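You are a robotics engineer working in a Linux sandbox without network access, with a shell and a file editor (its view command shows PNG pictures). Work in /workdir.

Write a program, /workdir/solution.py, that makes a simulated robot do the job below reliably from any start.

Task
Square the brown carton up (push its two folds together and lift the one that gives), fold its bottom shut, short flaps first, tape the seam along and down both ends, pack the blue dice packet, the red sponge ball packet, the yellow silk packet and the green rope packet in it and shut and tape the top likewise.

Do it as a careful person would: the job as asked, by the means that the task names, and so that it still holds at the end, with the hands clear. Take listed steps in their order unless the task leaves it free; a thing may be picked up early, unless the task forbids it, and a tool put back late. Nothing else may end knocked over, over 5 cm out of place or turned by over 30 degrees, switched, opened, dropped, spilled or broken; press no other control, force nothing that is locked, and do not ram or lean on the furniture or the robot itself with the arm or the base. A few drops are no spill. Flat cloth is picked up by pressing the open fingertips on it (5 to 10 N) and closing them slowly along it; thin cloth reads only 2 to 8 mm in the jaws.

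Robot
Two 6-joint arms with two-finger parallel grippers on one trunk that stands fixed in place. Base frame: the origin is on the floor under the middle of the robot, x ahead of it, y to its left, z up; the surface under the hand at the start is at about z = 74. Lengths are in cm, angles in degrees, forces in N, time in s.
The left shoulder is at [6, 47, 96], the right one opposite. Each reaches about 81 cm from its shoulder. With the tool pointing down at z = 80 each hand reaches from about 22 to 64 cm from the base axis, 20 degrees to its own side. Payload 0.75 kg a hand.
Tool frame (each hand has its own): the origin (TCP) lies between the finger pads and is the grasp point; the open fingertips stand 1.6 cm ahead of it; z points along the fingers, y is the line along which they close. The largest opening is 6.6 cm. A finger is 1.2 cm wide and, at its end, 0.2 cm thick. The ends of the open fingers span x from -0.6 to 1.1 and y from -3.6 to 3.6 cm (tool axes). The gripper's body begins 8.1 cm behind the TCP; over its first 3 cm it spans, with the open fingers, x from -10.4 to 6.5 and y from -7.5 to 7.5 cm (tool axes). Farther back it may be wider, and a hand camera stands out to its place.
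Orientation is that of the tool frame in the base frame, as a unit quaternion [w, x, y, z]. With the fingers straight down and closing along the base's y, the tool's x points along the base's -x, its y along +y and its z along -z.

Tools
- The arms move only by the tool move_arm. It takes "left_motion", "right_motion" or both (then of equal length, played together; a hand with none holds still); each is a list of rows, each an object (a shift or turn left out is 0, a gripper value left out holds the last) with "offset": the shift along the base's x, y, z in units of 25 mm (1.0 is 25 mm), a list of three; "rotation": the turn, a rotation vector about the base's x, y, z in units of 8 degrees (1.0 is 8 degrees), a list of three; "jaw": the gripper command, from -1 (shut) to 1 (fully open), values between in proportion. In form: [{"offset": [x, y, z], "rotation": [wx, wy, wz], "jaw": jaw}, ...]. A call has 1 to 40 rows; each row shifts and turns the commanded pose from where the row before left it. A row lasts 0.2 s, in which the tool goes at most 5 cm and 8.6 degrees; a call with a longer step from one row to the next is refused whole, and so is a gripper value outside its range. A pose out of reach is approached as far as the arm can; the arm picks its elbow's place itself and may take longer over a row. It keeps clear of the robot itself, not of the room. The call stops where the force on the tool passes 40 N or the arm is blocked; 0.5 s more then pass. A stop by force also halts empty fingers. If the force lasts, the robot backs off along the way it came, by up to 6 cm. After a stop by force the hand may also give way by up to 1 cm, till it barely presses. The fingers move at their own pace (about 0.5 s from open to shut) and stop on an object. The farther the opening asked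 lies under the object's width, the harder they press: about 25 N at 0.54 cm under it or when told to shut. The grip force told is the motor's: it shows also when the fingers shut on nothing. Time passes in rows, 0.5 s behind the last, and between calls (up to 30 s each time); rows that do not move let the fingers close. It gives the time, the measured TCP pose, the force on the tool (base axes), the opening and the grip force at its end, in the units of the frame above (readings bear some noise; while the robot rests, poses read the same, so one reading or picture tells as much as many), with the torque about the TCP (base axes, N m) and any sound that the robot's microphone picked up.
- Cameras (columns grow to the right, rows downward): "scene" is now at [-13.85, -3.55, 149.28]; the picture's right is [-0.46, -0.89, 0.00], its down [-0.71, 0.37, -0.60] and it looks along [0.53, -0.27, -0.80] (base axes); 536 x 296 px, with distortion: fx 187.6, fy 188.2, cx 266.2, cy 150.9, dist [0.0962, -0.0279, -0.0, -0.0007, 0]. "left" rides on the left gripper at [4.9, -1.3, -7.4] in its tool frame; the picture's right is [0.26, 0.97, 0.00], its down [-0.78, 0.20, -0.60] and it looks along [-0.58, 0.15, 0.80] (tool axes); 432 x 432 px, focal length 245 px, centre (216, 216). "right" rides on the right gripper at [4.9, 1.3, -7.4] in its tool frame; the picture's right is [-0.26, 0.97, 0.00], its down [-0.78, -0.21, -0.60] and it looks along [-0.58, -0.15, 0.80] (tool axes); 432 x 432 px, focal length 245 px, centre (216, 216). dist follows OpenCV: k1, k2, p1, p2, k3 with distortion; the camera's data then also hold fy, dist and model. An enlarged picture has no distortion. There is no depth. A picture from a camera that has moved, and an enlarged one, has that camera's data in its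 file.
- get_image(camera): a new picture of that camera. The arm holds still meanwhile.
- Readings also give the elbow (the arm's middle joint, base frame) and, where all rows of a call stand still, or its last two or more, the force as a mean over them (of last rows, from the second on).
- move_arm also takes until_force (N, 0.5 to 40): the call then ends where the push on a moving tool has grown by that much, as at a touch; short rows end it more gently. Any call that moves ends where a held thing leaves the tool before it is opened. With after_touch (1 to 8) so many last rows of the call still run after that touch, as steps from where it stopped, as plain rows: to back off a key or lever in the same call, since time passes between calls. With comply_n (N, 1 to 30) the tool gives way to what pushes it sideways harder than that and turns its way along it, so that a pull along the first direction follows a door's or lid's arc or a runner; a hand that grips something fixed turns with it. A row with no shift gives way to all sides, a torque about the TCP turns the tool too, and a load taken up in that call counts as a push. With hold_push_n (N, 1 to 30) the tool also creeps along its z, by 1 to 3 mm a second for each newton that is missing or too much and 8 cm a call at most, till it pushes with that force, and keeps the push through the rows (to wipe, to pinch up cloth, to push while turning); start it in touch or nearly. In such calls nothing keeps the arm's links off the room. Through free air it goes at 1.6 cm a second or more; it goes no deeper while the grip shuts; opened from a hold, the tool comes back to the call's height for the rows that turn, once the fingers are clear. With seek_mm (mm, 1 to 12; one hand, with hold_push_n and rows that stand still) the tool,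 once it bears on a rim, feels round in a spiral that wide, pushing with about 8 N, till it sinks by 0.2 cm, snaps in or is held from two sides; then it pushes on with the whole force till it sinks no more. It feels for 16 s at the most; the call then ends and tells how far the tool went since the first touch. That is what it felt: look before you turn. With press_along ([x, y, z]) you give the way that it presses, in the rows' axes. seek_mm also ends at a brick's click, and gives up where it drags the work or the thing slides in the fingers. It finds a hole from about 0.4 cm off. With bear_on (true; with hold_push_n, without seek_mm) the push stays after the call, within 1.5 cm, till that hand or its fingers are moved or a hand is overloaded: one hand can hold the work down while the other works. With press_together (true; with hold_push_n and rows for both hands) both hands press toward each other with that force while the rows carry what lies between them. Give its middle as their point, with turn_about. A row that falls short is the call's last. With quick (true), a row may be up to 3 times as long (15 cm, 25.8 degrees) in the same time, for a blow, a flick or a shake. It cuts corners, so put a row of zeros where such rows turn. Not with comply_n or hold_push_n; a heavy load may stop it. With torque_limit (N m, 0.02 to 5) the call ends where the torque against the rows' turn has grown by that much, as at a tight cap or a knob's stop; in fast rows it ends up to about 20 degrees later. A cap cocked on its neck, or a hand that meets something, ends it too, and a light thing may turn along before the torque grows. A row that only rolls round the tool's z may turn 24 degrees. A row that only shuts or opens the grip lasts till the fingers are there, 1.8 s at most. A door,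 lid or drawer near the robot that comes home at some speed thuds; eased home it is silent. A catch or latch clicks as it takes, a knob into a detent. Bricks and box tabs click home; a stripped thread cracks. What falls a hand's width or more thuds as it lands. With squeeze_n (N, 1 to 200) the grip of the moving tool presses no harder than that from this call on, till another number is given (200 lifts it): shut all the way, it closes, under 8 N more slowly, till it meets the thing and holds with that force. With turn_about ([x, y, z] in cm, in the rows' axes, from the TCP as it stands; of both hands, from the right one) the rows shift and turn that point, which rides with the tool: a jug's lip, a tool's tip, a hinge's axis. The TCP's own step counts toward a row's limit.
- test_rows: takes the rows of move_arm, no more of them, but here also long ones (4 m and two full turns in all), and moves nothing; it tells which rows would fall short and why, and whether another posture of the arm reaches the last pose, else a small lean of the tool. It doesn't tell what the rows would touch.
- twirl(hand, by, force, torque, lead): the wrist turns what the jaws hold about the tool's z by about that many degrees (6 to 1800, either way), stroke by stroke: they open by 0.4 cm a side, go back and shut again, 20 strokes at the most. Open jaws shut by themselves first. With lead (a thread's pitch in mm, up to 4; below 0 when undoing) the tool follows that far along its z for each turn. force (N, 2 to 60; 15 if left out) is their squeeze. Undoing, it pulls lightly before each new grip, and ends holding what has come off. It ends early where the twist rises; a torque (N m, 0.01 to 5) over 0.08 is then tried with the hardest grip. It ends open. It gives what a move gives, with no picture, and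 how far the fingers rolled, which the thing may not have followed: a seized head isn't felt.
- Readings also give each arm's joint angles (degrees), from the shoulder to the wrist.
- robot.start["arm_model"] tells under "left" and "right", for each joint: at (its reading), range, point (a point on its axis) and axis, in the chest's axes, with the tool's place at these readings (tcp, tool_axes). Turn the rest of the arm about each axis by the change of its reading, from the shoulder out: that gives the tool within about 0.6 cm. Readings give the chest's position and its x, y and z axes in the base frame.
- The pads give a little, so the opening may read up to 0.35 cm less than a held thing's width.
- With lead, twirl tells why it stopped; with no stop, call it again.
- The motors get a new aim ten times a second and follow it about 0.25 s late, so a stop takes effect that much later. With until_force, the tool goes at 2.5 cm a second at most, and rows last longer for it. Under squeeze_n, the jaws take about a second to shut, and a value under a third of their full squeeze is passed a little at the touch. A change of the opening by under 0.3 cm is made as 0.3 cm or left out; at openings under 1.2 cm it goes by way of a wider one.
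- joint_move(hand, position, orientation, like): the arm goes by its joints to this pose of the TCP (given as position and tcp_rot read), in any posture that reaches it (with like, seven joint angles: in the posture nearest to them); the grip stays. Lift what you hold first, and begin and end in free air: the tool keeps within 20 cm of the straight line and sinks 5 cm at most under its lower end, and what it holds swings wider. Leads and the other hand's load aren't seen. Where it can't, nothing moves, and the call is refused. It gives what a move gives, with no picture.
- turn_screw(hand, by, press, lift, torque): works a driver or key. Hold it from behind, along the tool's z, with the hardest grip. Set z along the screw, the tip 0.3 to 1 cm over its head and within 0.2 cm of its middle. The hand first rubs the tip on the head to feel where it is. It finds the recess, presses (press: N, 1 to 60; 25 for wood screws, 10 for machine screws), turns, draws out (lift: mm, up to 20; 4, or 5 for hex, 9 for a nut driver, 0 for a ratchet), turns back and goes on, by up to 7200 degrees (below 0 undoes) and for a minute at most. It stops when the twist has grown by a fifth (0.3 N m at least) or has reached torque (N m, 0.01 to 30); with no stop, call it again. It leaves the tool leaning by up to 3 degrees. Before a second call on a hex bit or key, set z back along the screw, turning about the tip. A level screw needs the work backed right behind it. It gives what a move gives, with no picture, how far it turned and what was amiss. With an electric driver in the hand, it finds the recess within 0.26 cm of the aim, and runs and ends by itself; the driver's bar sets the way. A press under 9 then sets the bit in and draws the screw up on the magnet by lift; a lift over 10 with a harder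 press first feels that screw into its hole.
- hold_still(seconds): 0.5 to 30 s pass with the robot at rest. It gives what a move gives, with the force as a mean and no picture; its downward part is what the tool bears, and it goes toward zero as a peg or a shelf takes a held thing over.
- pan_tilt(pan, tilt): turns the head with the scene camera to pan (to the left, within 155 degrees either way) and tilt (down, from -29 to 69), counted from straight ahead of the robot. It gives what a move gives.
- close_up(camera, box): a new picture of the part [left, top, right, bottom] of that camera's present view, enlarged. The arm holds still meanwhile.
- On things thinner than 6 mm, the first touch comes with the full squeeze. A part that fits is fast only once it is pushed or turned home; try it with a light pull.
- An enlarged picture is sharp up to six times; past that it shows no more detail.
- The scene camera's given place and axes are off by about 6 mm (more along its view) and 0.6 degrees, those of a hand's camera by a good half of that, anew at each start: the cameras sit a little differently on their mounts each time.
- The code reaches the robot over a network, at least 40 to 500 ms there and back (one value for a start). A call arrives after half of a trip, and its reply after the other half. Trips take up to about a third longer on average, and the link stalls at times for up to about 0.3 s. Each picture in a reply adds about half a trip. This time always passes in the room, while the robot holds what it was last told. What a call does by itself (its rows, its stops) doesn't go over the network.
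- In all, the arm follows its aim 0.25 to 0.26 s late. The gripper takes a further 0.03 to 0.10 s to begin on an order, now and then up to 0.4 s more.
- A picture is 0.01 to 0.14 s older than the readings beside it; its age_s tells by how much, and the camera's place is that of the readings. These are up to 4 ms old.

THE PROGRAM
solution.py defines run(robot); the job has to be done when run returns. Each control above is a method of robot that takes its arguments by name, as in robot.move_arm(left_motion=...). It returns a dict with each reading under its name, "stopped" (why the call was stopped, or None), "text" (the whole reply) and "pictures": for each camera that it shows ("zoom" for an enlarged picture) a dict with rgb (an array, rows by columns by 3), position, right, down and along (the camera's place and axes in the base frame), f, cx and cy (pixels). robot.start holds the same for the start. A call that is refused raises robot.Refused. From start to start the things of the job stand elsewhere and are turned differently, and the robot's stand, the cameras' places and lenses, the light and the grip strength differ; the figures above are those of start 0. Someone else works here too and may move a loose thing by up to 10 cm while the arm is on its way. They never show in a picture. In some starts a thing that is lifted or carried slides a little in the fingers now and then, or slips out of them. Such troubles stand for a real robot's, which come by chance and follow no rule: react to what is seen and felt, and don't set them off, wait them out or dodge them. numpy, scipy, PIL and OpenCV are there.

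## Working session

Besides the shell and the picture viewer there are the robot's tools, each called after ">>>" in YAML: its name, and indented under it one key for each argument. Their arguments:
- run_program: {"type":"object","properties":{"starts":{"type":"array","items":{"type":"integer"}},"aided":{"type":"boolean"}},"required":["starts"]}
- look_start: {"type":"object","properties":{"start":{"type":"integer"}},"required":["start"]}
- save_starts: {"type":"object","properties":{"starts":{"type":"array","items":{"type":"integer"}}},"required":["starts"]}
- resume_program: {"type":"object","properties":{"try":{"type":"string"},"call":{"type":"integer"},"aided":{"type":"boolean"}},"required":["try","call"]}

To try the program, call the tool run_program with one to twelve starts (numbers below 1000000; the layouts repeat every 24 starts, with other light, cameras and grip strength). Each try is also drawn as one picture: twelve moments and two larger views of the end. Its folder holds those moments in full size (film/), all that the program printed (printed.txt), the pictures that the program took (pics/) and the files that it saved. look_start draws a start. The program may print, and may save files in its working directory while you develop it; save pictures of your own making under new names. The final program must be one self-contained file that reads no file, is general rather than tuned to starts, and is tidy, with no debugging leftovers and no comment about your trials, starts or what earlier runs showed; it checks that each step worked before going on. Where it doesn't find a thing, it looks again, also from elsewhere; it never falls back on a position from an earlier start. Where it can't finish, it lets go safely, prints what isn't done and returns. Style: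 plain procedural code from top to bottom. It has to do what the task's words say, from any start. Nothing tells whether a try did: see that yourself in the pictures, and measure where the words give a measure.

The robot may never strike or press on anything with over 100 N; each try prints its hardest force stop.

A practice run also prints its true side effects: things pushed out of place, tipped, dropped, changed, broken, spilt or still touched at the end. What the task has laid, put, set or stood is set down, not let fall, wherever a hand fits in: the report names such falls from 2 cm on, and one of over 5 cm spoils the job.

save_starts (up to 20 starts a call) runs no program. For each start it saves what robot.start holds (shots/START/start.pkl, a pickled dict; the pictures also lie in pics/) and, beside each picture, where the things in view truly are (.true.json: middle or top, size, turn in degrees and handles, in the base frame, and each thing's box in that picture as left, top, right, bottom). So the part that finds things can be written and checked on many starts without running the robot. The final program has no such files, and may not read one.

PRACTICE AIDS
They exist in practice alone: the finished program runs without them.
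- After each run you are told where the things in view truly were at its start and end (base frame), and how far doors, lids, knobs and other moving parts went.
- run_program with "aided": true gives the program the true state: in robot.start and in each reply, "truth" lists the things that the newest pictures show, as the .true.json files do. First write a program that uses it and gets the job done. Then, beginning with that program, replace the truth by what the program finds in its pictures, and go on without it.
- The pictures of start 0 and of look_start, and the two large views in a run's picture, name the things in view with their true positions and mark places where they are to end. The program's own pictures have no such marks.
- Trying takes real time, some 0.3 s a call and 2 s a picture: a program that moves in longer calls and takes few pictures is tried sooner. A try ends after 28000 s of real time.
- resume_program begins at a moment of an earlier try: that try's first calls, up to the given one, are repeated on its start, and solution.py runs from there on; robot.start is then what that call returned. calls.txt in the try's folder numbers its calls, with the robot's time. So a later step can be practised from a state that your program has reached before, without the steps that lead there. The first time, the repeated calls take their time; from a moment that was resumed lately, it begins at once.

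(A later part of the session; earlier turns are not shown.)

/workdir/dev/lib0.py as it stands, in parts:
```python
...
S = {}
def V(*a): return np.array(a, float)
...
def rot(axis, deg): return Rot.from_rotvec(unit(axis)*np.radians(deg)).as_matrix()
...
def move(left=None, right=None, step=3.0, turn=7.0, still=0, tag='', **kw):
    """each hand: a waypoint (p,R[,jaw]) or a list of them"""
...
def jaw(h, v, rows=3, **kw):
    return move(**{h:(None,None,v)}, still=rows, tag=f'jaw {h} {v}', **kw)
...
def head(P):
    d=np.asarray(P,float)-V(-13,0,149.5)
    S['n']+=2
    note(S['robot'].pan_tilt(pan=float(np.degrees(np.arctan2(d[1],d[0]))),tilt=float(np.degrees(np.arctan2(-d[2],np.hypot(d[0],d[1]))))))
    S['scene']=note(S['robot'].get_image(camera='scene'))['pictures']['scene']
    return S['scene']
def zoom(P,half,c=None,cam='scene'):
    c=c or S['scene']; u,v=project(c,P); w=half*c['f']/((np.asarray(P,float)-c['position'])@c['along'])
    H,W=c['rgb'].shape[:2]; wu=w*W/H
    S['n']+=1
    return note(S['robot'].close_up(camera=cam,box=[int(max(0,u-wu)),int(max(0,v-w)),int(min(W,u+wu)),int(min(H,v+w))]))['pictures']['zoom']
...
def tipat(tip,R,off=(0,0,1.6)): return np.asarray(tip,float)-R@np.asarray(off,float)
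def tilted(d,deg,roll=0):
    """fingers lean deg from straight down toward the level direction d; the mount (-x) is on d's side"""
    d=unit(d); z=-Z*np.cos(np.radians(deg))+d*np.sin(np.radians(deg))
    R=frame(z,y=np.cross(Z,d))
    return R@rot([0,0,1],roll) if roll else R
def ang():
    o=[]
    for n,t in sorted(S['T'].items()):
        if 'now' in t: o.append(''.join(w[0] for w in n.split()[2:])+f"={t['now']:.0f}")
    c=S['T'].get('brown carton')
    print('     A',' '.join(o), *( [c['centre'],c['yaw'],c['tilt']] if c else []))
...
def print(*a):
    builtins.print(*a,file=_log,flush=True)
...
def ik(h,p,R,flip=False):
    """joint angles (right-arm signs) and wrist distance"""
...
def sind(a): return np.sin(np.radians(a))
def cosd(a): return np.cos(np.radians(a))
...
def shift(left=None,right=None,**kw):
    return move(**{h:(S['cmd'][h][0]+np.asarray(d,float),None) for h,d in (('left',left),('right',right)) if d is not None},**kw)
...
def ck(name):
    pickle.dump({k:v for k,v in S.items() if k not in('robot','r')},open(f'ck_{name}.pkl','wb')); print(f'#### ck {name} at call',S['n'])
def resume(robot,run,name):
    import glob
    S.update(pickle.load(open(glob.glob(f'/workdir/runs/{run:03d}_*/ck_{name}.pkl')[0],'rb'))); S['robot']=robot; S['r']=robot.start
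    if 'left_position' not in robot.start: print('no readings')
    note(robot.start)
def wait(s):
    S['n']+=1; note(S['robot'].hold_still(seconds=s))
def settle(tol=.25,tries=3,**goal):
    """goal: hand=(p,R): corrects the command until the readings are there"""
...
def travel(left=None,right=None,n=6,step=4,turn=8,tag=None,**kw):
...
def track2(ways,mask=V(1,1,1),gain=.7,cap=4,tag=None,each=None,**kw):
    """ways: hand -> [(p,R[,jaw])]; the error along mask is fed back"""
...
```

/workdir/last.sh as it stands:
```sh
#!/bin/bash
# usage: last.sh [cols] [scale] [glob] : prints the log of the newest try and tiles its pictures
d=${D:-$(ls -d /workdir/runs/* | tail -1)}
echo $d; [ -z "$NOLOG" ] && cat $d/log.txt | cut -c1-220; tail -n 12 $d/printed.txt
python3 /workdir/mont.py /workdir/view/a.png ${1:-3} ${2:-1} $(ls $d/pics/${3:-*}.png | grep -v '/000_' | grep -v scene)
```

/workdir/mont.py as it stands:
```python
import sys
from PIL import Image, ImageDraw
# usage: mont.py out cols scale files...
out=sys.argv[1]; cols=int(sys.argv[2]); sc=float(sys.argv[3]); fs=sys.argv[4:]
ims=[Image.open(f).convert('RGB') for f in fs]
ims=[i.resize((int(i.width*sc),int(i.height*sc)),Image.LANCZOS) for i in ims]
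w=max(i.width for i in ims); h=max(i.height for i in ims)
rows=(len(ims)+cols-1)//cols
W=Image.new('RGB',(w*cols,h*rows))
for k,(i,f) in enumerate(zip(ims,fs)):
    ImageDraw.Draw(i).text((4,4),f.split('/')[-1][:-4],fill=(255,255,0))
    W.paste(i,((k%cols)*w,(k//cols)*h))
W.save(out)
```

```bash
cd /workdir; ./last.sh 4 0.6
```

```text
/workdir/runs/032_start21
     A bbf=1 btf=0 bw=91 fbf=1 ftf=1 lbf=0 ltf=0 lw=89 rbf=-0 rtf=-0 rw=89 [32.4, -13.3, 86.6] -98.0 90
[70] w 0 l err[ 0.5 -0.5 -0.2] b[0. 0. 0.] F[-13.2  13.5  -3.8] r err[-0.5 -0.2  0. ] b[0. 0. 0.] F[-5.9 -2.7 -1. ]  
     A bbf=1 btf=0 bw=91 fbf=1 ftf=1 lbf=0 ltf=0 lw=89 rbf=-0 rtf=-0 rw=89 [32.3, -13.6, 86.6] -98.0 90
[72] w 1 l err[ 0.5  0.2 -0.1] b[-0.3  0.3  0.1] F[-13.9  13.5  -3. ] r err[-0.1 -0.3 -0. ] b[ 0.3  0.1 -0. ] F[-7.7 -4.8 -1.5]  
[73] w 2 l err[0.8 0.5 0.1] b[-0.7  0.2  0.3] F[-12.2  16.6  -3.2] r err[ 0.3 -0.4 -0. ] b[ 0.4  0.4 -0. ] F[-8.4 -6.5 -1.5]  
     A bbf=1 btf=0 bw=92 fbf=1 ftf=1 lbf=7 ltf=0 lw=88 rbf=12 rtf=-0 rw=88 [32.3, -13.4, 86.6] -98.0 90
[75] w 3 l err[1.1 0.8 0. ] b[-1.2 -0.2  0.2] F[-12.9  18.7  -2.3] r err[ 0.1 -0.2  0.1] b[0.2 0.7 0. ] F[-7.8 -8.4  0.6]  
[76] w 4 l err[0.3 0.3 0. ] b[-2.  -0.8  0.2] F[-9.8 19.3 -0.1] r err[ 0.1 -0.1  0. ] b[ 0.1  0.8 -0. ] F[-7.  -8.2  1. ]  
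     A bbf=1 btf=0 bw=93 fbf=1 ftf=2 lbf=32 ltf=0 lw=87 rbf=36 rtf=-0 rw=87 [32.2, -13.6, 86.6] -97.0 90
[78] w 5 l err[0.2 0.1 0. ] b[-2.2 -1.   0.2] F[-13.   20.8  -2. ] r err[ 0.1 -0.1 -0.1] b[ 0.   0.9 -0. ] F[-7.7 -8.2  1.3]  
[79] w 6 l err[-0.1 -0.1  0.1] b[-2.4 -1.   0.1] F[-12.9  21.   -1.7] r err[-0.  -0.  -0.1] b[-0.   0.9  0. ] F[ -7.7 -10.5   1.5]  
     A bbf=-0 btf=0 bw=93 fbf=0 ftf=2 lbf=56 ltf=0 lw=87 rbf=62 rtf=-0 rw=87 [31.9, -14.2, 86.6] -97.0 90
[81] w 7 l err[-0.2 -0.2  0.5] b[-2.3 -0.9  0. ] F[-12.8  20.5   0.3] r err[0.  0.2 0.2] b[-0.   1.   0.1] F[-6.3 -7.3  1.9]  
[82] w 8 l err[-0.4 -0.4  0.5] b[-2.2 -0.8 -0.3] F[-3.6 10.6  6.1] r err[-0.2  0.4  0.1] b[-0.   0.8 -0.1] F[-8.3 -7.1  5. ]  
     A bbf=-2 btf=-1 bw=93 fbf=-1 ftf=2 lbf=81 ltf=0 lw=87 rbf=81 rtf=-0 rw=87 [31.7, -14.3, 86.6] -97.0 90
[84] w 9 l err[-0.5 -0.5  0.2] b[-1.9 -0.5 -0.6] F[ 3.7 -1.   8.1] r err[-0.2  0.5  0.2] b[ 0.1  0.5 -0.2] F[-7.6 -5.2  3.7]  
[85] w 10 l err[-1.  -0.8  0.3] b[-1.6 -0.2 -0.8] F[-0.3  1.5  6.4] r err[-0.2  0.5  0.2] b[ 0.2  0.2 -0.3] F[-2.7 -1.2  5.5]  
     A bbf=-2 btf=-1 bw=93 fbf=-4 ftf=2 lbf=110 ltf=0 lw=87 rbf=99 rtf=-0 rw=87 [31.6, -14.4, 86.6] -97.0 90
[87] w 11 l err[-1.  -0.7 -0.1] b[-0.9  0.4 -1. ] F[ 0.9 -2.7  6.3] r err[0.  0.4 0.5] b[ 0.4 -0.2 -0.4] F[-7.6 -2.   8.4]  
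[88] w 12 l err[-0.8 -0.5 -0.3] b[-0.2  0.9 -0.9] F[ 3.4 -7.8  6. ] r err[-0.   0.3 -0.1] b[ 0.3 -0.5 -0.8] F[2.1 4.1 6.4]  
     A bbf=-2 btf=-0 bw=93 fbf=-2 ftf=2 lbf=141 ltf=0 lw=87 rbf=118 rtf=-0 rw=87 [31.7, -14.4, 86.6] -97.0 90
[90] w 13 l err[-0.8 -0.9  0.1] b[ 0.4  1.2 -0.7] F[  5.  -11.9   7.2] r err[-0.1  0.  -0.1] b[ 0.3 -0.7 -0.7] F[2.  2.8 5.8]  
[91] w 14 l err[-0.7 -0.3  0. ] b[ 1.   1.9 -0.7] F[  7.3 -15.4   8.1] r err[-0.1 -0.  -0.1] b[ 0.4 -0.7 -0.6] F[-1.1  1.5  4.7]  
     A bbf=-2 btf=0 bw=93 fbf=-2 ftf=2 lbf=144 ltf=0 lw=87 rbf=136 rtf=-0 rw=87 [31.9, -13.9, 87.0] -97.0 90
     A bbf=-2 btf=1 bw=93 fbf=-2 ftf=2 lbf=144 ltf=0 lw=87 rbf=138 rtf=-0 rw=87 [31.9, -13.9, 87.1] -97.0 90
     A bbf=-2 btf=1 bw=93 fbf=-1 ftf=2 lbf=85 ltf=-0 lw=87 rbf=80 rtf=0 rw=87 [32.3, -13.0, 86.6] -99.0 90
#### ck short at call 98
```

View /workdir/view/a.png

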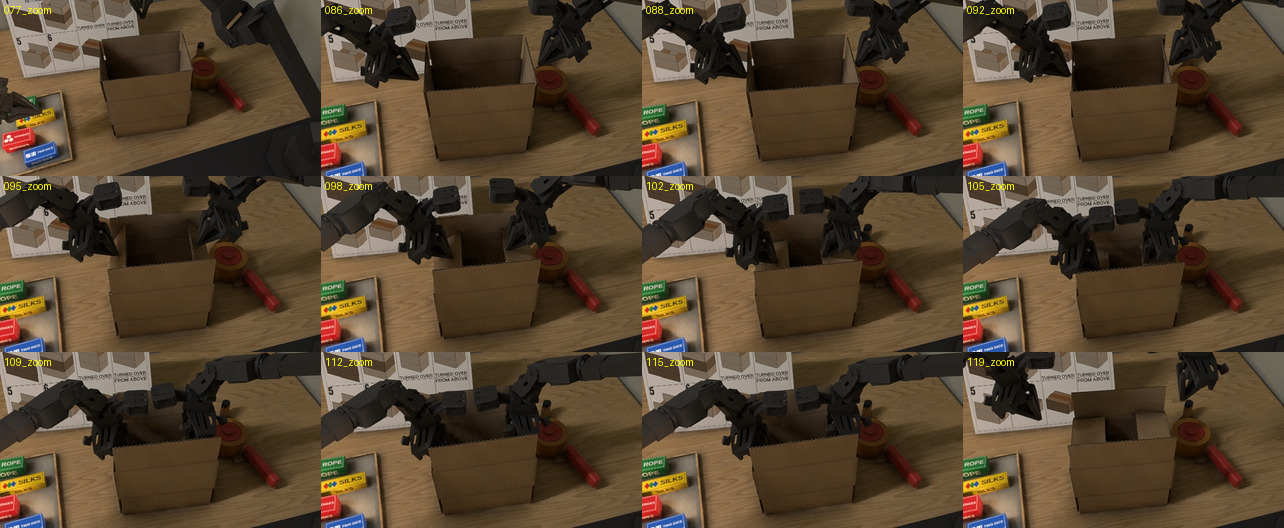

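```bash
cd /workdir; cat >> dev/lib0.py <<'E'
def az(a): return V(cosd(a),sind(a),0)
def boxpose():
    c=S['T']['brown carton']; u=az(c['yaw']); w=np.cross(Z,u); M=V(*c['centre'])
    lw=S['T']['brown carton left wall']['now']; d=u*cosd(lw)+w*sind(lw)
    return M+d*7.65+Z*5.0,u,w
E
cat > dev/e16.py <<'E'
def run(robot):
    resume(robot,32,'short')
    M,u,w=boxpose(); head(M); print(M)
    def look(t=''):
        zoom(M,20); ang()
    R=tilted(u,0); g=M-w*7.6+Z*6.2
    print(ik('right',g,R))
    travel(right=(g+Z*7,R,0.2),left=(V(30,15,108),tilted(az(-55),30))); settle(right=(g+Z*4,R)); shift(right=-Z*4,step=1,tag=None); jaw('right',-1,4)
    goal=V(43,-14,91.6); a=-30-np.degrees(np.arctan2(u[1],u[0]))
    way=[(M+(goal-M)*k+rot(Z,a*k)@(g-M)+Z*(1.2 if k<1 else 0),rot(Z,a*k)@R) for k in np.linspace(0,1,8)]
    move(right=way,step=1.5,still=2); jaw('right',0,3); shift(right=Z*7,tag=None); look()
    M,u,w=boxpose(); print(M)
    ck('turned')
    def at(s,a,r,off=.35):
        n=-s*w; R=tilted(az(-75),42) if s>0 else tilted(n,np.interp(a,(0,90),(25,30)))
        return (tipat(M+Z*.2+s*w*7.6+r*(Z*cosd(a)+n*sind(a))+off*(-n*cosd(a)+Z*sind(a)),R),R,-1)
    print([ik('left',*at(1,a,5.5)[:2])[1] for a in (0,45,90)])
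    travel(left=at(1,0,11,3),right=at(-1,0,13,3)); move(left=at(1,0,5.5,2),right=at(-1,0,5.5,2),tag=None)
    settle(left=at(1,0,5.5,1.5)[:2],right=at(-1,0,5.5,1.5)[:2]); look()
    A=[0,8,16,26,37,48,60,72,84,93,98]
    track2({h:[at(s,a,np.interp(a,(0,60,90),(5.5,5.2,4.8))) for a in A] for h,s in (('left',1),('right',-1))},tag='w',each=lambda k: look() if k%2==0 else None,step=.7,turn=3)
    wait(5); look()
    shift(left=Z*5+w*3,right=Z*5-w*2,step=1.5,tag=None); shift(left=Z*4+V(-4,6,0),right=Z*8-w*8,tag=None); wait(2); look()
    ck('long')
E
cat dev/lib0.py dev/e16.py > solution.py
```

```text
(no output)
```

>>> resume_program:
  try: "032_start21"
  call: 98
  aided: true

```text
start 21: the program ran to its end; ended at 155 s after 31 calls; force stops 0; side effects: post carton back bottom is still touched; picture: runs/033_start21/film.png
truly, at the start (base frame, cm): brown carton middle [37.4, -4.2, 74.2], turned -88.0 degrees; blue dice packet middle [34.2, 18.6, 76.0], turned -86.0 degrees; brown carton inside top [33.0, -4.3, 81.8], turned -88.0 degrees; red sponge ball packet middle [40.6, 24.2, 76.5], turned -91.0 degrees; yellow silk packet middle [47.3, 19.4, 75.8], turned -87.0 degrees; green rope packet middle [53.5, 23.5, 76.3], turned -92.0 degrees; brown carton left bottom flap middle [28.8, -1.0, 74.8], turned to 0.0 degrees (shut 90.0, open 0.0); brown carton front bottom flap middle [28.5, -4.5, 74.2], turned to 0.0 degrees (shut 90.0, open 0.0); stock tray middle [43.7, 21.3, 74.6], turned -89.0 degrees; brown carton left wall middle [37.3, -0.7, 74.8], turned to 2.0 degrees (shut 90.0, open 0.0); brown carton back bottom flap middle [29.1, -19.5, 75.1], turned to 0.0 degrees (shut 90.0, open 0.0); brown carton back wall middle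 [38.0, -19.2, 75.1], turned to 178.0 degrees (shut 90.0, open 0.0); brown carton left top flap middle [45.8, -0.4, 74.8], turned to 0.0 degrees (shut 90.0, open 0.0); brown carton front top flap middle [46.3, -3.9, 74.2], turned to 0.0 degrees (shut 90.0, open 0.0); brown carton back top flap middle [46.8, -18.8, 75.1], turned to 0.0 degrees (shut 90.0, open 0.0); red tape gun middle [44.3, -37.6, 76.9], turned 12.0 degrees
truly, at the end (base frame, cm): brown carton middle [40.4, -7.4, 89.4], turned -37.0 degrees; blue dice packet middle [34.2, 18.6, 76.0], turned -86.0 degrees; brown carton inside top [43.7, -3.1, 96.4], turned -37.0 degrees; red sponge ball packet middle [40.6, 24.2, 76.5], turned -91.0 degrees; yellow silk packet middle [47.3, 19.4, 75.8], turned -87.0 degrees; green rope packet middle [53.5, 23.5, 76.3], turned -92.0 degrees; brown carton back bottom flap middle [47.3, 0.7, 103.3], turned to 3.7 degrees (shut 90.0, open 0.0); brown carton back wall middle [49.5, 3.6, 95.2], turned to 92.0 degrees (shut 90.0, open 0.0); brown carton left bottom flap middle [37.9, 1.0, 96.9], turned to 84.6 degrees (shut 90.0, open 0.0); brown carton right bottom flap middle [49.7, -8.0, 97.2], turned to 79.4 degrees (shut 90.0, open 0.0); brown carton front bottom flap middle [38.7, -9.7, 97.7], turned to 7.6 degrees (shut 90.0, open 0.0); brown carton left wall middle [36.0, 4.9, 92.4], turned to 88.0 degrees (shut 90.0, open 0.0); brown carton right wall middle [53.8, -8.7, 92.2], turned to 88.0 degrees (shut 90.0, open 0.0); brown carton back top flap middle [51.4, 6.2, 86.9], turned to 1.4 degrees (shut 90.0, open 0.0); brown carton left top flap middle [37.9, 7.5, 84.5], turned to -0.0 degrees (shut 90.0, open 0.0); brown carton right top flap middle [55.7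, -6.1, 84.3], turned to 0.0 degrees (shut 90.0, open 0.0)
truly, parts that move: brown carton left bottom flap turns from 90 (shut) to 0 (open) degrees: 0 at the start, 0 to 143.9 on the way, 84.6 at the end; brown carton front bottom flap turns from 90 (shut) to 0 (open) degrees: 0 at the start, -4 to 21.1 on the way, 7.6 at the end; brown carton left wall turns from 90 (shut) to 0 (open) degrees: 2 at the start, 2 to 89.8 on the way, 88 at the end; brown carton back bottom flap turns from 90 (shut) to 0 (open) degrees: 0 at the start, -2.5 to 17 on the way, 3.7 at the end; brown carton back wall turns from 90 (shut) to 0 (open) degrees: 178 at the start, 90.2 to 178 on the way, 92 at the end; brown carton left top flap turns from 90 (shut) to 0 (open) degrees: 0 at the start, 0 to 0 on the way, -0 at the end; brown carton front top flap turns from 90 (shut) to 0 (open) degrees: 0 at the start, -1.8 to 3.2 on the way, -1.8 at the end; brown carton back top flap turns from 90 (shut) to 0 (open) degrees: 0 at the start, -1 to 4.7 on the way, 1.4 at the end
```

```bash
cd /workdir; ./last.sh 4 0.6
```

```text
/workdir/runs/033_start21
[ 39.8 -14.5  91.6]
(array([ 52. ,  14.5,  86.7,   0. ,  78.9, 151. ]), np.float64(47.9303942477773))
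[105] jaw right -1 t=122.3 | r p[ 32.2 -13.4  98.2] e[ 0.  -0.   0.2] a2.1 F[4.3 5.5 4.7] g0.23
[106]  t=126.3 | r p[ 38.8 -20.4  98.2] e[-0.4  0.2  0.4] a1.3 F[-9.2 -4.8  4.6] g0.23
[107] jaw right 0 t=128.7 | r p[ 38.8 -20.4  98.2] e[-0.4  0.2  0.4] a1.4 F[2.4 1.5 1. ] g3.33
     A bbf=-2 btf=1 bw=93 fbf=0 ftf=0 lbf=85 ltf=-0 lw=87 rbf=80 rtf=0 rw=87 [38.5, -20.2, 86.6] -32.0 90
[ 42.8 -13.9  91.6]
#### ck turned at call 109
[np.float64(57.53970017661228), np.float64(58.27315330855067), np.float64(57.97188080244431)]
     A bbf=-2 btf=1 bw=93 fbf=0 ftf=0 lbf=85 ltf=-0 lw=87 rbf=80 rtf=0 rw=87 [38.5, -20.2, 86.6] -32.0 90
[115] w 0 l err[ 0.7 -0.3 -0.2] b[0. 0. 0.] F[-15.8  18.2  -4. ] r err[-0.2 -0.4  0. ] b[0. 0. 0.] F[-7.6 -5.7 -3.4]  
     A bbf=2 btf=1 bw=92 fbf=1 ftf=0 lbf=85 ltf=-0 lw=88 rbf=80 rtf=0 rw=88 [38.3, -20.6, 86.6] -33.0 90
[117] w 1 l err[ 1.2  0.5 -0.7] b[-0.5  0.2  0.1] F[ 14.5 -12.1   4.7] r err[-0.1 -0.3 -0.1] b[ 0.1  0.3 -0. ] F[-8.2 -7.3 -2.9]  
[118] w 2 l err[ 1.7  1.3 -1. ] b[-1.4 -0.1  0.6] F[ 18.6 -11.7   2.4] r err[ 0.  -0.4 -0.1] b[0.2 0.5 0. ] F[ -9.9 -11.3  -0.5]  
     A bbf=8 btf=2 bw=91 fbf=11 ftf=0 lbf=85 ltf=-0 lw=89 rbf=80 rtf=0 rw=89 [38.8, -20.3, 87.1] -33.0 92
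[120] w 3 l err[2.  1.5 0.6] b[-2.5 -1.   1.3] F[-9.4 23.4 -5.5] r err[ 0.1 -0.3 -0.1] b[0.2 0.7 0.1] F[-11.3 -11.    0.8]  
[121] w 4 l err[3.3 2.2 0.9] b[-3.5 -1.8  0.8] F[-5.7 26.   1.2] r err[ 0.2 -0.5  0.1] b[0.1 1.  0.2] F[-12.5 -15.6   6. ]  
     A bbf=14 btf=1 bw=91 fbf=21 ftf=0 lbf=85 ltf=-0 lw=89 rbf=80 rtf=0 rw=89 [39.4, -19.4, 86.6] -37.0 90
[123] w 5 l err[5.2 3.2 1.5] b[-3.5 -2.   0.1] F[ 7.1 -5.1  1.5] r err[-0.2 -0.3 -0.1] b[-0.   1.4  0.1] F[-1.9 -2.7 -0.3] stopped in row 3 (left hand): the arm was blocked; 
     A bbf=17 btf=4 bw=90 fbf=12 ftf=-2 lbf=85 ltf=-0 lw=90 rbf=81 rtf=0 rw=90 [40.7, -18.3, 86.6] -41.0 90
     A bbf=4 btf=1 bw=92 fbf=8 ftf=-2 lbf=85 ltf=-0 lw=88 rbf=79 rtf=0 rw=88 [40.4, -7.4, 89.4] -37.0 68
#### ck long at call 129
```

View /workdir/view/a.png

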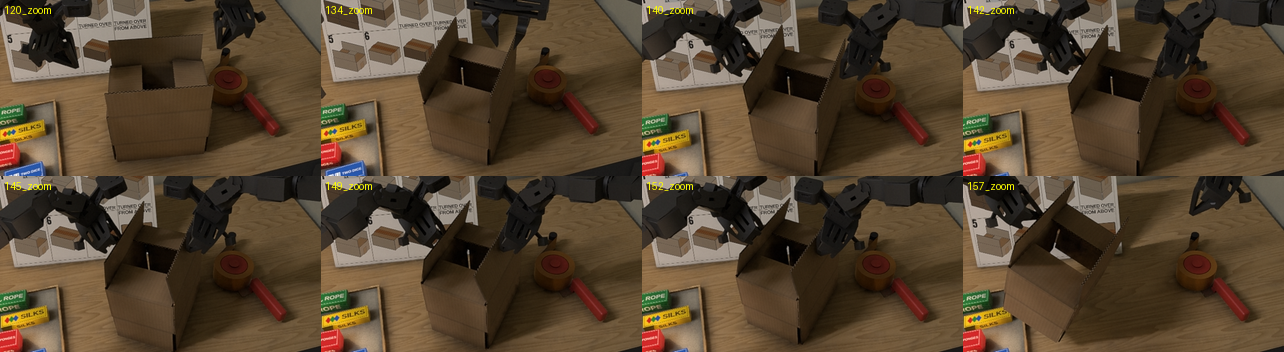

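```bash
cd /workdir; cat > dev/e16.py <<'E'
def run(robot):
    resume(robot,33,'turned')
    M,u,w=boxpose(); head(M); print(M)
    def look(t=''):
        zoom(M,20); ang()
    R=tilted(w,10)
    for s,gap in ((1,1.6),(-1,0)):
        M,u,w=boxpose()
        H=M+s*u*10.6
        travel(right=(tipat(H+Z*9,R),R,1)); settle(right=(tipat(H+Z*3,R),R))
        shift(right=-Z*6.4,step=.8); look()
        jaw('right',gap/3.3-1,5); wait(2); look()
        jaw('right',.6,2); shift(right=Z*12,step=1.5,tag=None); look()
    ck('tucked')
    M,u,w=boxpose(); print(M)
    def at(s,a,r,off=.35):
        n=-s*w; R=tilted(az(-75),42) if s>0 else tilted(n,np.interp(a,(0,90),(25,30)))
        return (tipat(M+Z*.2+s*w*7.6+r*(Z*cosd(a)+n*sind(a))+off*(-n*cosd(a)+Z*sind(a)),R),R,-1)
    travel(left=at(1,0,11,3),right=at(-1,0,13,3)); move(left=at(1,0,5.5,2),right=at(-1,0,5.5,2),tag=None)
    settle(left=at(1,0,5.5,1.5)[:2],right=at(-1,0,5.5,1.5)[:2]); look()
    A=[0,8,16,26,37,48,60,72,84,93,98]
    track2({h:[at(s,a,np.interp(a,(0,60,90),(5.5,5.2,4.8))) for a in A] for h,s in (('left',1),('right',-1))},cap=6,tag='w',each=lambda k: look() if k%2==0 else None,step=.7,turn=3)
    wait(5); look()
    shift(left=Z*4+w*6,right=Z*4-w*4,step=1.5,tag=None); shift(left=Z*4+V(-4,6,0),right=Z*8-w*8,tag=None); wait(2); look()
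    ck('long')
E
cat dev/lib0.py dev/e16.py > solution.py
```

```text
(no output)
```

>>> resume_program:
  try: "033_start21"
  call: 109
  aided: true

```text
start 21: the program ran to its end; ended at 189 s after 46 calls; force stops 1, the hardest at 40 N; side effects: none; picture: runs/034_start21/film.png
truly, at the start (base frame, cm): brown carton middle [37.4, -4.2, 74.2], turned -88.0 degrees; blue dice packet middle [34.2, 18.6, 76.0], turned -86.0 degrees; brown carton inside top [33.0, -4.3, 81.8], turned -88.0 degrees; red sponge ball packet middle [40.6, 24.2, 76.5], turned -91.0 degrees; yellow silk packet middle [47.3, 19.4, 75.8], turned -87.0 degrees; green rope packet middle [53.5, 23.5, 76.3], turned -92.0 degrees; brown carton left bottom flap middle [28.8, -1.0, 74.8], turned to 0.0 degrees (shut 90.0, open 0.0); brown carton front bottom flap middle [28.5, -4.5, 74.2], turned to 0.0 degrees (shut 90.0, open 0.0); stock tray middle [43.7, 21.3, 74.6], turned -89.0 degrees; brown carton left wall middle [37.3, -0.7, 74.8], turned to 2.0 degrees (shut 90.0, open 0.0); brown carton back bottom flap middle [29.1, -19.5, 75.1], turned to 0.0 degrees (shut 90.0, open 0.0); brown carton back wall middle [38.0, -19.2, 75.1], turned to 178.0 degrees (shut 90.0, open 0.0); brown carton left top flap middle [45.8, -0.4, 74.8], turned to 0.0 degrees (shut 90.0, open 0.0); brown carton front top flap middle [46.3, -3.9, 74.2], turned to 0.0 degrees (shut 90.0, open 0.0); brown carton back top flap middle [46.8, -18.8, 75.1], turned to 0.0 degrees (shut 90.0, open 0.0); red tape gun middle [44.3, -37.6, 76.9], turned 12.0 degrees
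truly, at the end (base frame, cm): brown carton middle [41.7, -16.3, 86.6], turned -29.0 degrees; blue dice packet middle [34.2, 18.6, 76.0], turned -86.0 degrees; brown carton inside top [45.3, -9.6, 91.1], turned -29.0 degrees; red sponge ball packet middle [40.6, 24.2, 76.5], turned -91.0 degrees; yellow silk packet middle [47.3, 19.4, 75.8], turned -87.0 degrees; green rope packet middle [53.5, 23.5, 76.3], turned -92.0 degrees; brown carton back bottom flap middle [48.7, -4.7, 95.1], turned to 28.1 degrees (shut 90.0, open 0.0); brown carton left bottom flap middle [39.0, -6.3, 90.6], turned to 101.6 degrees (shut 90.0, open 0.0); brown carton front bottom flap middle [41.7, -16.3, 95.5], turned to 0.1 degrees (shut 90.0, open 0.0); brown carton back wall middle [49.6, -3.1, 86.6], turned to 92.6 degrees (shut 90.0, open 0.0); brown carton left wall middle [35.8, -4.3, 86.6], turned to 87.4 degrees (shut 90.0, open 0.0); brown carton right bottom flap middle [52.2, -13.1, 91.1], turned to 92.7 degrees (shut 90.0, open 0.0); brown carton right wall middle [55.5, -15.1, 86.6], turned to 87.4 degrees (shut 90.0, open 0.0); brown carton left top flap middle [35.8, -4.3, 78.2], turned to -0.0 degrees (shut 90.0, open 0.0); brown carton back top flap middle [49.5, -3.2, 77.8], turned to 1.6 degrees (shut 90.0, open 0.0); brown carton front top flap middle [41.7, -16.3, 77.8], turned to -0.2 degrees (shut 90.0, open 0.0)
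truly, parts that move: brown carton left bottom flap turns from 90 (shut) to 0 (open) degrees: 0 at the start, 0 to 172 on the way, 101.6 at the end; brown carton front bottom flap turns from 90 (shut) to 0 (open) degrees: 0 at the start, -3.2 to 14.5 on the way, 0.1 at the end; brown carton left wall turns from 90 (shut) to 0 (open) degrees: 2 at the start, 2 to 90.5 on the way, 87.4 at the end; brown carton back bottom flap turns from 90 (shut) to 0 (open) degrees: 0 at the start, -1.5 to 47.3 on the way, 28.1 at the end; brown carton back wall turns from 90 (shut) to 0 (open) degrees: 178 at the start, 89.5 to 178 on the way, 92.6 at the end; brown carton left top flap turns from 90 (shut) to 0 (open) degrees: 0 at the start, 0 to 0 on the way, -0 at the end; brown carton front top flap turns from 90 (shut) to 0 (open) degrees: 0 at the start, -0.2 to 2.9 on the way, -0.2 at the end; brown carton back top flap turns from 90 (shut) to 0 (open) degrees: 0 at the start, 0 to 3.3 on the way, 1.6 at the end
```

```bash
cd /workdir; ./last.sh 5 0.55
```

```text
/workdir/runs/034_start21
[ 42.8 -13.9  91.6]
[116]  t=138.7 | r p[ 51.5 -19.8  90. ] e[-0.1  0.1  0.7] a0.8 F[2.1 1.7 6.8] g6.61
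     A bbf=-1 btf=1 bw=93 fbf=-3 ftf=3 lbf=85 ltf=-0 lw=87 rbf=128 rtf=0 rw=87 [38.3, -20.5, 86.6] -33.0 90
[118] jaw right -0.5151515151515151 t=141.0 | r p[ 51.6 -19.9  89.8] e[-0.1  0.   0.5] a0.7 F[-3.4 -1.9  2.8] g1.68
     A bbf=-1 btf=1 bw=90 fbf=-1 ftf=2 lbf=85 ltf=-0 lw=90 rbf=157 rtf=0 rw=90 [38.4, -20.7, 86.6] -34.0 90
[121] jaw right 0.6 t=145.4 | r p[ 51.5 -19.9  89.8] e[-0.1  0.   0.5] a0.7 F[-0.1 -0.3  0.6] g5.28
     A bbf=-1 btf=1 bw=90 fbf=-1 ftf=2 lbf=85 ltf=-0 lw=90 rbf=93 rtf=0 rw=90 [38.9, -21.2, 86.6] -35.0 90
[128]  t=154.1 | r p[34.5 -9.1 90.8] e[-0.1  0.1  0.6] a0.7 F[1.1 1.  6.1] g6.55
     A bbf=-1 btf=1 bw=90 fbf=-1 ftf=1 lbf=123 ltf=-0 lw=90 rbf=93 rtf=0 rw=90 [38.9, -21.2, 86.6] -35.0 90
[130] jaw right -1.0 t=156.4 | r p[34.4 -9.2 90.6] e[-0.1  0.1  0.5] a0.7 F[-1.4 -0.7  6.2] g0.55
     A bbf=-1 btf=1 bw=93 fbf=-1 ftf=1 lbf=172 ltf=-0 lw=87 rbf=93 rtf=0 rw=87 [39.5, -21.2, 86.6] -31.0 90
[133] jaw right 0.6 t=161.4 | r p[34.4 -9.2 90.6] e[-0.1  0.1  0.5] a0.9 F[-1.2 -1.1 -1.3] g5.31
     A bbf=-1 btf=1 bw=93 fbf=-1 ftf=1 lbf=102 ltf=-0 lw=87 rbf=93 rtf=0 rw=87 [39.2, -21.2, 86.6] -30.0 90
#### ck tucked at call 135
[ 43.3 -14.8  91.6]
     A bbf=-1 btf=1 bw=93 fbf=-1 ftf=1 lbf=102 ltf=-0 lw=87 rbf=93 rtf=0 rw=87 [39.2, -21.2, 86.6] -30.0 90
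[141] w 0 l err[ 0.9 -0.2  0. ] b[0. 0. 0.] F[-15.2  17.1  -4.1] r err[-0.  -0.3  0.1] b[0. 0. 0.] F[-7.3 -5.8 -3.2]  
     A bbf=2 btf=1 bw=93 fbf=1 ftf=1 lbf=102 ltf=-0 lw=87 rbf=93 rtf=0 rw=87 [39.1, -21.4, 86.6] -31.0 90
[143] w 1 l err[ 1.2  0.6 -1.7] b[-0.6  0.2 -0. ] F[ 22.1 -18.8   3.6] r err[-0.  -0.4 -0. ] b[ 0.   0.2 -0.1] F[-7.9 -6.6 -1.3]  
[144] w 2 l err[ 1.7  1.3 -1.1] b[-1.5 -0.2  1.1] F[-1.6 10.  -6.6] r err[ 0.1 -0.3 -0.3] b[ 0.   0.5 -0.1] F[ -8.8 -10.2  -0.2]  
     A bbf=7 btf=1 bw=93 fbf=11 ftf=1 lbf=102 ltf=-0 lw=87 rbf=93 rtf=0 rw=87 [39.4, -20.8, 86.6] -31.0 90
[146] w 3 l err[1.2 0.6 1.8] b[-2.7 -1.1  1.9] F[-11.8  22.8  -3.2] r err[-0.  -0.1 -0. ] b[0.  0.7 0.1] F[ -9.4 -10.8   0.6]  
[147] w 4 l err[0.6 0.  0.9] b[-3.6 -1.6  0.6] F[8.7 0.  6.2] r err[ 0.1 -0.4 -0.1] b[0.  0.8 0.1] F[-11.4 -11.7   0.5]  
     A bbf=47 btf=3 bw=93 fbf=14 ftf=-0 lbf=102 ltf=-0 lw=87 rbf=93 rtf=0 rw=87 [40.1, -19.6, 86.6] -31.0 90
[149] w 5 l err[-1.5 -1.  -0.2] b[-4.  -1.6  0. ] F[ 5.4 -6.6  2.1] r err[-0.   0.1  0.1] b[-0.   1.1  0.2] F[-2.7 -2.1 -3. ] stopped in row 3 (right hand): the force on the to 
     A bbf=34 btf=2 bw=93 fbf=0 ftf=-0 lbf=102 ltf=-0 lw=87 rbf=93 rtf=0 rw=87 [41.6, -17.2, 86.6] -27.0 90
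     A bbf=28 btf=2 bw=93 fbf=0 ftf=-0 lbf=102 ltf=-0 lw=87 rbf=93 rtf=0 rw=87 [41.7, -16.3, 86.6] -29.0 90
#### ck long at call 155
```

View /workdir/view/a.png

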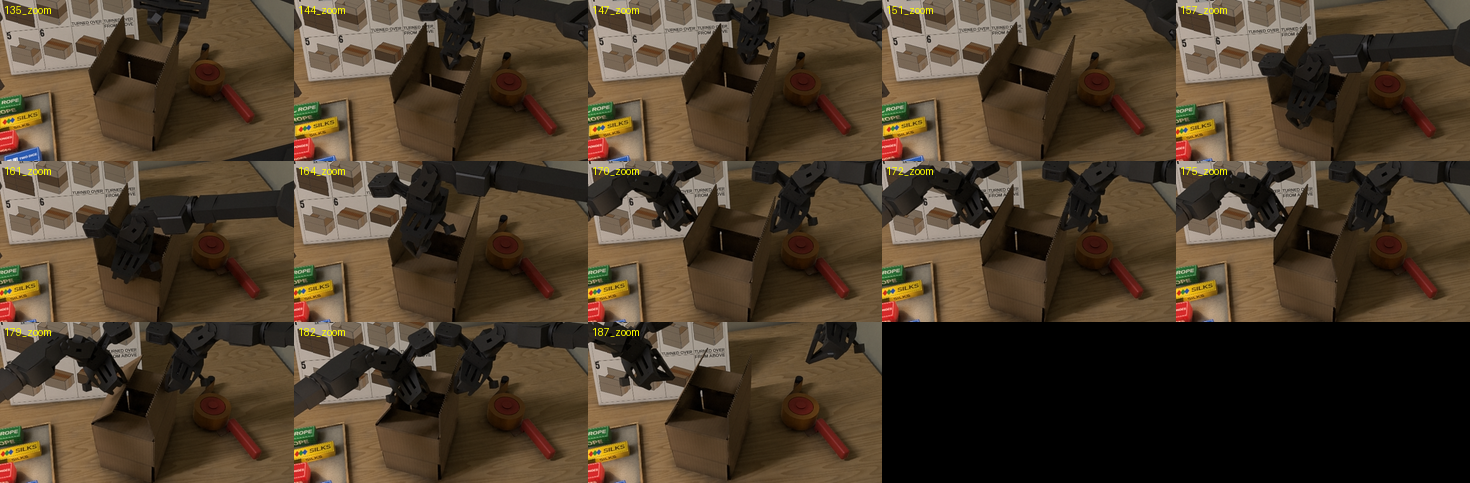

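```bash
cd /workdir; cat > dev/steps.py <<'E'
def look(P=None,half=20):
    zoom(S['M'] if P is None else P,half); ang()
def turnbox(goal,yaw):
    M,u,w=boxpose()
    R=tilted(u,0); g=M-w*7.6+Z*6.2
    travel(right=(g+Z*7,R,0.2),left=(V(30,15,108),tilted(az(-55),30))); settle(right=(g+Z*4,R)); shift(right=-Z*4,step=1,tag=None); move(right=(None,None,-1),still=4,tag=None)
    a=yaw-np.degrees(np.arctan2(u[1],u[0]))
    way=[(M+(goal-M)*k+rot(Z,a*k)@(g-M)+Z*(1.2 if k<1 else 0),rot(Z,a*k)@R) for k in np.linspace(0,1,8)]
    move(right=way,step=1.5,still=2,tag=None); move(right=(None,None,0),still=3,tag=None); shift(right=Z*7,tag=None); look()
def tuck(gap=1.2):
    for s in (1,-1):
        M,u,w=boxpose(); R=tilted(w,10); H=M+s*u*10.6
        travel(right=(tipat(H+Z*9,R),R,1)); settle(right=(tipat(H+Z*3,R),R))
        shift(right=-Z*6.6,step=.8,tag=None)
        move(right=(None,None,gap/3.3-1),still=6,tag=None)
        move(right=(None,None,.6),still=2,tag=None); shift(right=Z*12,step=1.5,tag=None); look()
def longflaps():
    M,u,w=boxpose(); print(M)
    def at(s,x,z):
        R=tilted(az(-75),48) if s>0 else tilted(w,45)
        return (tipat(M+Z*(.2+z)+s*w*(7.6-x),R),R,-1)
    print([ik('left',*at(1,x,z)[:2])[1] for x,z in ((0,5),(5,0))])
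    travel(left=at(1,-4,11),right=at(-1,-4,12)); move(left=at(1,-2.5,5),right=at(-1,-2.5,5),tag=None)
    settle(left=at(1,-2,5)[:2],right=at(-1,-2,5)[:2]); look()
    P=[(-1,5),(0,5),(.8,5),(1.6,5),(2.4,4.9),(3.1,4.5),(3.7,3.8),(4.2,3),(4.6,2),(4.8,1),(4.8,.2),(4.8,-.3)]
    track2({h:[at(s,*p) for p in P] for h,s in (('left',1),('right',-1))},cap=6,gain=.6,tag='w',each=lambda k: look() if k%2 else None,step=.7,turn=3)
    wait(3); look()
    shift(left=Z*4+w*4,right=Z*4-w*4,step=1.5,tag=None); shift(left=Z*5+V(-4,6,0),right=Z*8-w*6,tag=None); wait(2); look()
E
cat > dev/e16.py <<'E'
def run(robot):
    resume(robot,32,'short')
    S['M']=V(42,-14,91.6); head(S['M'])
    turnbox(S['M'],-10); tuck(); ck('tucked'); longflaps(); ck('long')
E
cat dev/lib0.py dev/steps.py dev/e16.py > solution.py
```

```text
(no output)
```

>>> resume_program:
  try: "032_start21"
  call: 98
  aided: true

```text
start 21: the program ran to its end; ended at 184 s after 59 calls; force stops 0; side effects: none; picture: runs/035_start21/film.png
truly, at the start (base frame, cm): brown carton middle [37.4, -4.2, 74.2], turned -88.0 degrees; blue dice packet middle [34.2, 18.6, 76.0], turned -86.0 degrees; brown carton inside top [33.0, -4.3, 81.8], turned -88.0 degrees; red sponge ball packet middle [40.6, 24.2, 76.5], turned -91.0 degrees; yellow silk packet middle [47.3, 19.4, 75.8], turned -87.0 degrees; green rope packet middle [53.5, 23.5, 76.3], turned -92.0 degrees; brown carton left bottom flap middle [28.8, -1.0, 74.8], turned to 0.0 degrees (shut 90.0, open 0.0); brown carton front bottom flap middle [28.5, -4.5, 74.2], turned to 0.0 degrees (shut 90.0, open 0.0); stock tray middle [43.7, 21.3, 74.6], turned -89.0 degrees; brown carton left wall middle [37.3, -0.7, 74.8],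 turned to 2.0 degrees (shut 90.0, open 0.0); brown carton back bottom flap middle [29.1, -19.5, 75.1], turned to 0.0 degrees (shut 90.0, open 0.0); brown carton back wall middle [38.0, -19.2, 75.1], turned to 178.0 degrees (shut 90.0, open 0.0); brown carton left top flap middle [45.8, -0.4, 74.8], turned to 0.0 degrees (shut 90.0, open 0.0); brown carton front top flap middle [46.3, -3.9, 74.2], turned to 0.0 degrees (shut 90.0, open 0.0); brown carton back top flap middle [46.8, -18.8, 75.1], turned to 0.0 degrees (shut 90.0, open 0.0); red tape gun middle [44.3, -37.6, 76.9], turned 12.0 degrees
truly, at the end (base frame, cm): brown carton middle [37.9, -21.0, 86.6], turned -16.0 degrees; blue dice packet middle [34.2, 18.6, 76.0], turned -86.0 degrees; brown carton inside top [40.0, -13.6, 91.1], turned -16.0 degrees; red sponge ball packet middle [40.6, 24.2, 76.5], turned -91.0 degrees; yellow silk packet middle [47.3, 19.4, 75.8], turned -87.0 degrees; green rope packet middle [53.5, 23.5, 76.3], turned -92.0 degrees; brown carton back bottom flap middle [41.2, -9.1, 94.1], turned to 52.2 degrees (shut 90.0, open 0.0); brown carton front bottom flap middle [38.8, -18.1, 94.1], turned to 51.8 degrees (shut 90.0, open 0.0); brown carton left bottom flap middle [32.9, -11.6, 91.2], turned to 91.8 degrees (shut 90.0, open 0.0); brown carton back wall middle [42.0, -6.2, 86.6], turned to 89.8 degrees (shut 90.0, open 0.0); brown carton left wall middle [29.2, -10.6, 86.6], turned to 90.2 degrees (shut 90.0, open 0.0); brown carton right bottom flap middle [47.1, -15.6, 91.5], turned to 87.3 degrees (shut 90.0, open 0.0); brown carton back top flap middle [42.0, -6.3, 77.8], turned to 1.9 degrees (shut 90.0, open 0.0); brown carton left top flap middle [29.2, -10.6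, 78.2], turned to -0.0 degrees (shut 90.0, open 0.0); brown carton right wall middle [50.8, -16.6, 86.6], turned to 90.2 degrees (shut 90.0, open 0.0); brown carton front top flap middle [38.0, -20.9, 77.8], turned to 1.3 degrees (shut 90.0, open 0.0)
truly, parts that move: brown carton left bottom flap turns from 90 (shut) to 0 (open) degrees: 0 at the start, 0 to 165 on the way, 91.8 at the end; brown carton front bottom flap turns from 90 (shut) to 0 (open) degrees: 0 at the start, -4.3 to 90.6 on the way, 51.8 at the end; brown carton left wall turns from 90 (shut) to 0 (open) degrees: 2 at the start, 2 to 92.1 on the way, 90.2 at the end; brown carton back bottom flap turns from 90 (shut) to 0 (open) degrees: 0 at the start, -1.5 to 90.6 on the way, 52.2 at the end; brown carton back wall turns from 90 (shut) to 0 (open) degrees: 178 at the start, 87.8 to 178 on the way, 89.8 at the end; brown carton left top flap turns from 90 (shut) to 0 (open) degrees: 0 at the start, 0 to 0 on the way, -0 at the end; brown carton front top flap turns from 90 (shut) to 0 (open) degrees: 0 at the start, 0 to 2.7 on the way, 1.3 at the end; brown carton back top flap turns from 90 (shut) to 0 (open) degrees: 0 at the start, -0.1 to 2.5 on the way, 1.9 at the end
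```

```bash
cd /workdir; ./last.sh 5 0.55
```

```text
/workdir/runs/035_start21
     A bbf=-1 btf=1 bw=93 fbf=0 ftf=1 lbf=85 ltf=-0 lw=87 rbf=80 rtf=0 rw=87 [40.0, -21.2, 86.6] -12.0 90
     A bbf=-1 btf=1 bw=88 fbf=-2 ftf=1 lbf=85 ltf=-0 lw=92 rbf=86 rtf=0 rw=92 [40.1, -21.2, 86.6] -17.0 90
     A bbf=-1 btf=1 bw=92 fbf=-1 ftf=1 lbf=92 ltf=-0 lw=88 rbf=86 rtf=0 rw=88 [38.5, -20.9, 86.6] -15.0 90
#### ck tucked at call 127
[ 40.7 -13.6  91.6]
[np.float64(52.13129575368867), np.float64(53.812766809647236)]
     A bbf=-1 btf=1 bw=92 fbf=-1 ftf=1 lbf=92 ltf=-0 lw=88 rbf=86 rtf=0 rw=88 [38.5, -20.9, 86.6] -15.0 90
[134] w 0 l err[ 0.5 -0.3 -0.2] b[0. 0. 0.] F[-10.5  12.3  -1.6] r err[-0.2 -0.2  0.2] b[0. 0. 0.] F[-6.7 -5.3  0.2]  
[135] w 1 l err[ 1.   0.3 -0.1] b[-0.3  0.2  0.1] F[-10.9  14.2  -1.3] r err[-0.  -0.4 -0.1] b[ 0.1  0.1 -0.1] F[-8.1 -7.3 -0.4]  
     A bbf=3 btf=1 bw=92 fbf=4 ftf=1 lbf=92 ltf=-0 lw=88 rbf=86 rtf=0 rw=88 [38.3, -21.4, 86.7] -15.0 90
[137] w 2 l err[ 1.3  0.9 -0.3] b[-0.9  0.   0.2] F[-7.  15.9  0.9] r err[ 0.4 -0.4  0. ] b[ 0.1  0.3 -0. ] F[-8.5 -9.5  0.6]  
[138] w 3 l err[1.5 1.  0. ] b[-1.7 -0.5  0.4] F[-6.7 18.6  1.4] r err[ 0.4 -0.5 -0. ] b[-0.1  0.6 -0.1] F[ -8.6 -10.3   1.2]  
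     A bbf=13 btf=2 bw=92 fbf=19 ftf=1 lbf=92 ltf=-0 lw=88 rbf=86 rtf=0 rw=88 [38.4, -21.2, 86.6] -15.0 90
[140] w 4 l err[0.8 0.4 0.2] b[-2.6 -1.1  0.3] F[-6.  19.1  1.8] r err[ 0.3 -0.3 -0.1] b[-0.3  0.9 -0.1] F[ -9.  -12.7  -0.7]  
[141] w 5 l err[0.5 0.2 0. ] b[-3.1 -1.3  0.2] F[-5.8 17.2  1.1] r err[ 0.1 -0.1 -0. ] b[-0.5  1.1 -0. ] F[ -8.  -11.1   1.1]  
     A bbf=38 btf=1 bw=92 fbf=39 ftf=1 lbf=92 ltf=-0 lw=88 rbf=88 rtf=0 rw=88 [38.1, -21.3, 86.6] -16.0 90
[143] w 6 l err[0.5 0.2 0.2] b[-3.3 -1.4  0.2] F[-5.5 18.2  2.6] r err[ 0.1 -0.   0.1] b[-0.5  1.1 -0. ] F[ -7.2 -10.7   4.1]  
[144] w 7 l err[ 0.4 -0.   0.2] b[-3.6 -1.6  0.1] F[-2.8 14.4  4.8] r err[0.1 0.1 0.2] b[-0.6  1.1 -0.1] F[ -5.2 -10.5   5.2]  
     A bbf=62 btf=0 bw=92 fbf=59 ftf=2 lbf=92 ltf=-0 lw=88 rbf=89 rtf=0 rw=88 [38.0, -21.4, 86.6] -16.0 90
[146] w 8 l err[-0.2 -0.6  0.8] b[-3.9 -1.5 -0.1] F[4.5 2.8 8.9] r err[0.2 0.5 0.5] b[-0.7  1.1 -0.2] F[ 1.  -5.6  7.9]  
[147] w 9 l err[-1.2 -0.9  0.4] b[-3.7 -1.2 -0.6] F[ 5.4 -0.9  8.1] r err[0.2 0.6 0.4] b[-0.8  0.8 -0.5] F[ 3.1 -3.1  9. ]  
     A bbf=88 btf=1 bw=90 fbf=82 ftf=2 lbf=92 ltf=-0 lw=90 rbf=90 rtf=0 rw=90 [38.0, -21.4, 86.6] -16.0 90
[149] w 10 l err[-2.6 -1.8  0.8] b[-3.  -0.6 -0.8] F[ 3.7 -4.5 10.2] r err[-0.4  0.8  0.5] b[-0.9  0.4 -0.7] F[2.5 0.9 9.3]  
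[150] w 11 l err[-0.9 -0.9  1.3] b[-1.5  0.4 -1.3] F[ 5.4 -8.3 16.2] r err[-0.1  0.7  0.9] b[-0.6 -0.1 -1. ] F[ 0.8 -0.3 15.8]  
     A bbf=90 btf=-0 bw=90 fbf=90 ftf=3 lbf=92 ltf=-0 lw=90 rbf=92 rtf=0 rw=90 [38.0, -21.5, 86.6] -16.0 90
     A bbf=91 btf=-0 bw=90 fbf=91 ftf=3 lbf=94 ltf=-0 lw=90 rbf=94 rtf=0 rw=90 [38.0, -21.5, 86.6] -16.0 90
     A bbf=52 btf=2 bw=90 fbf=52 ftf=1 lbf=92 ltf=-0 lw=90 rbf=87 rtf=0 rw=90 [37.9, -21.0, 86.6] -16.0 90
#### ck long at call 157
```

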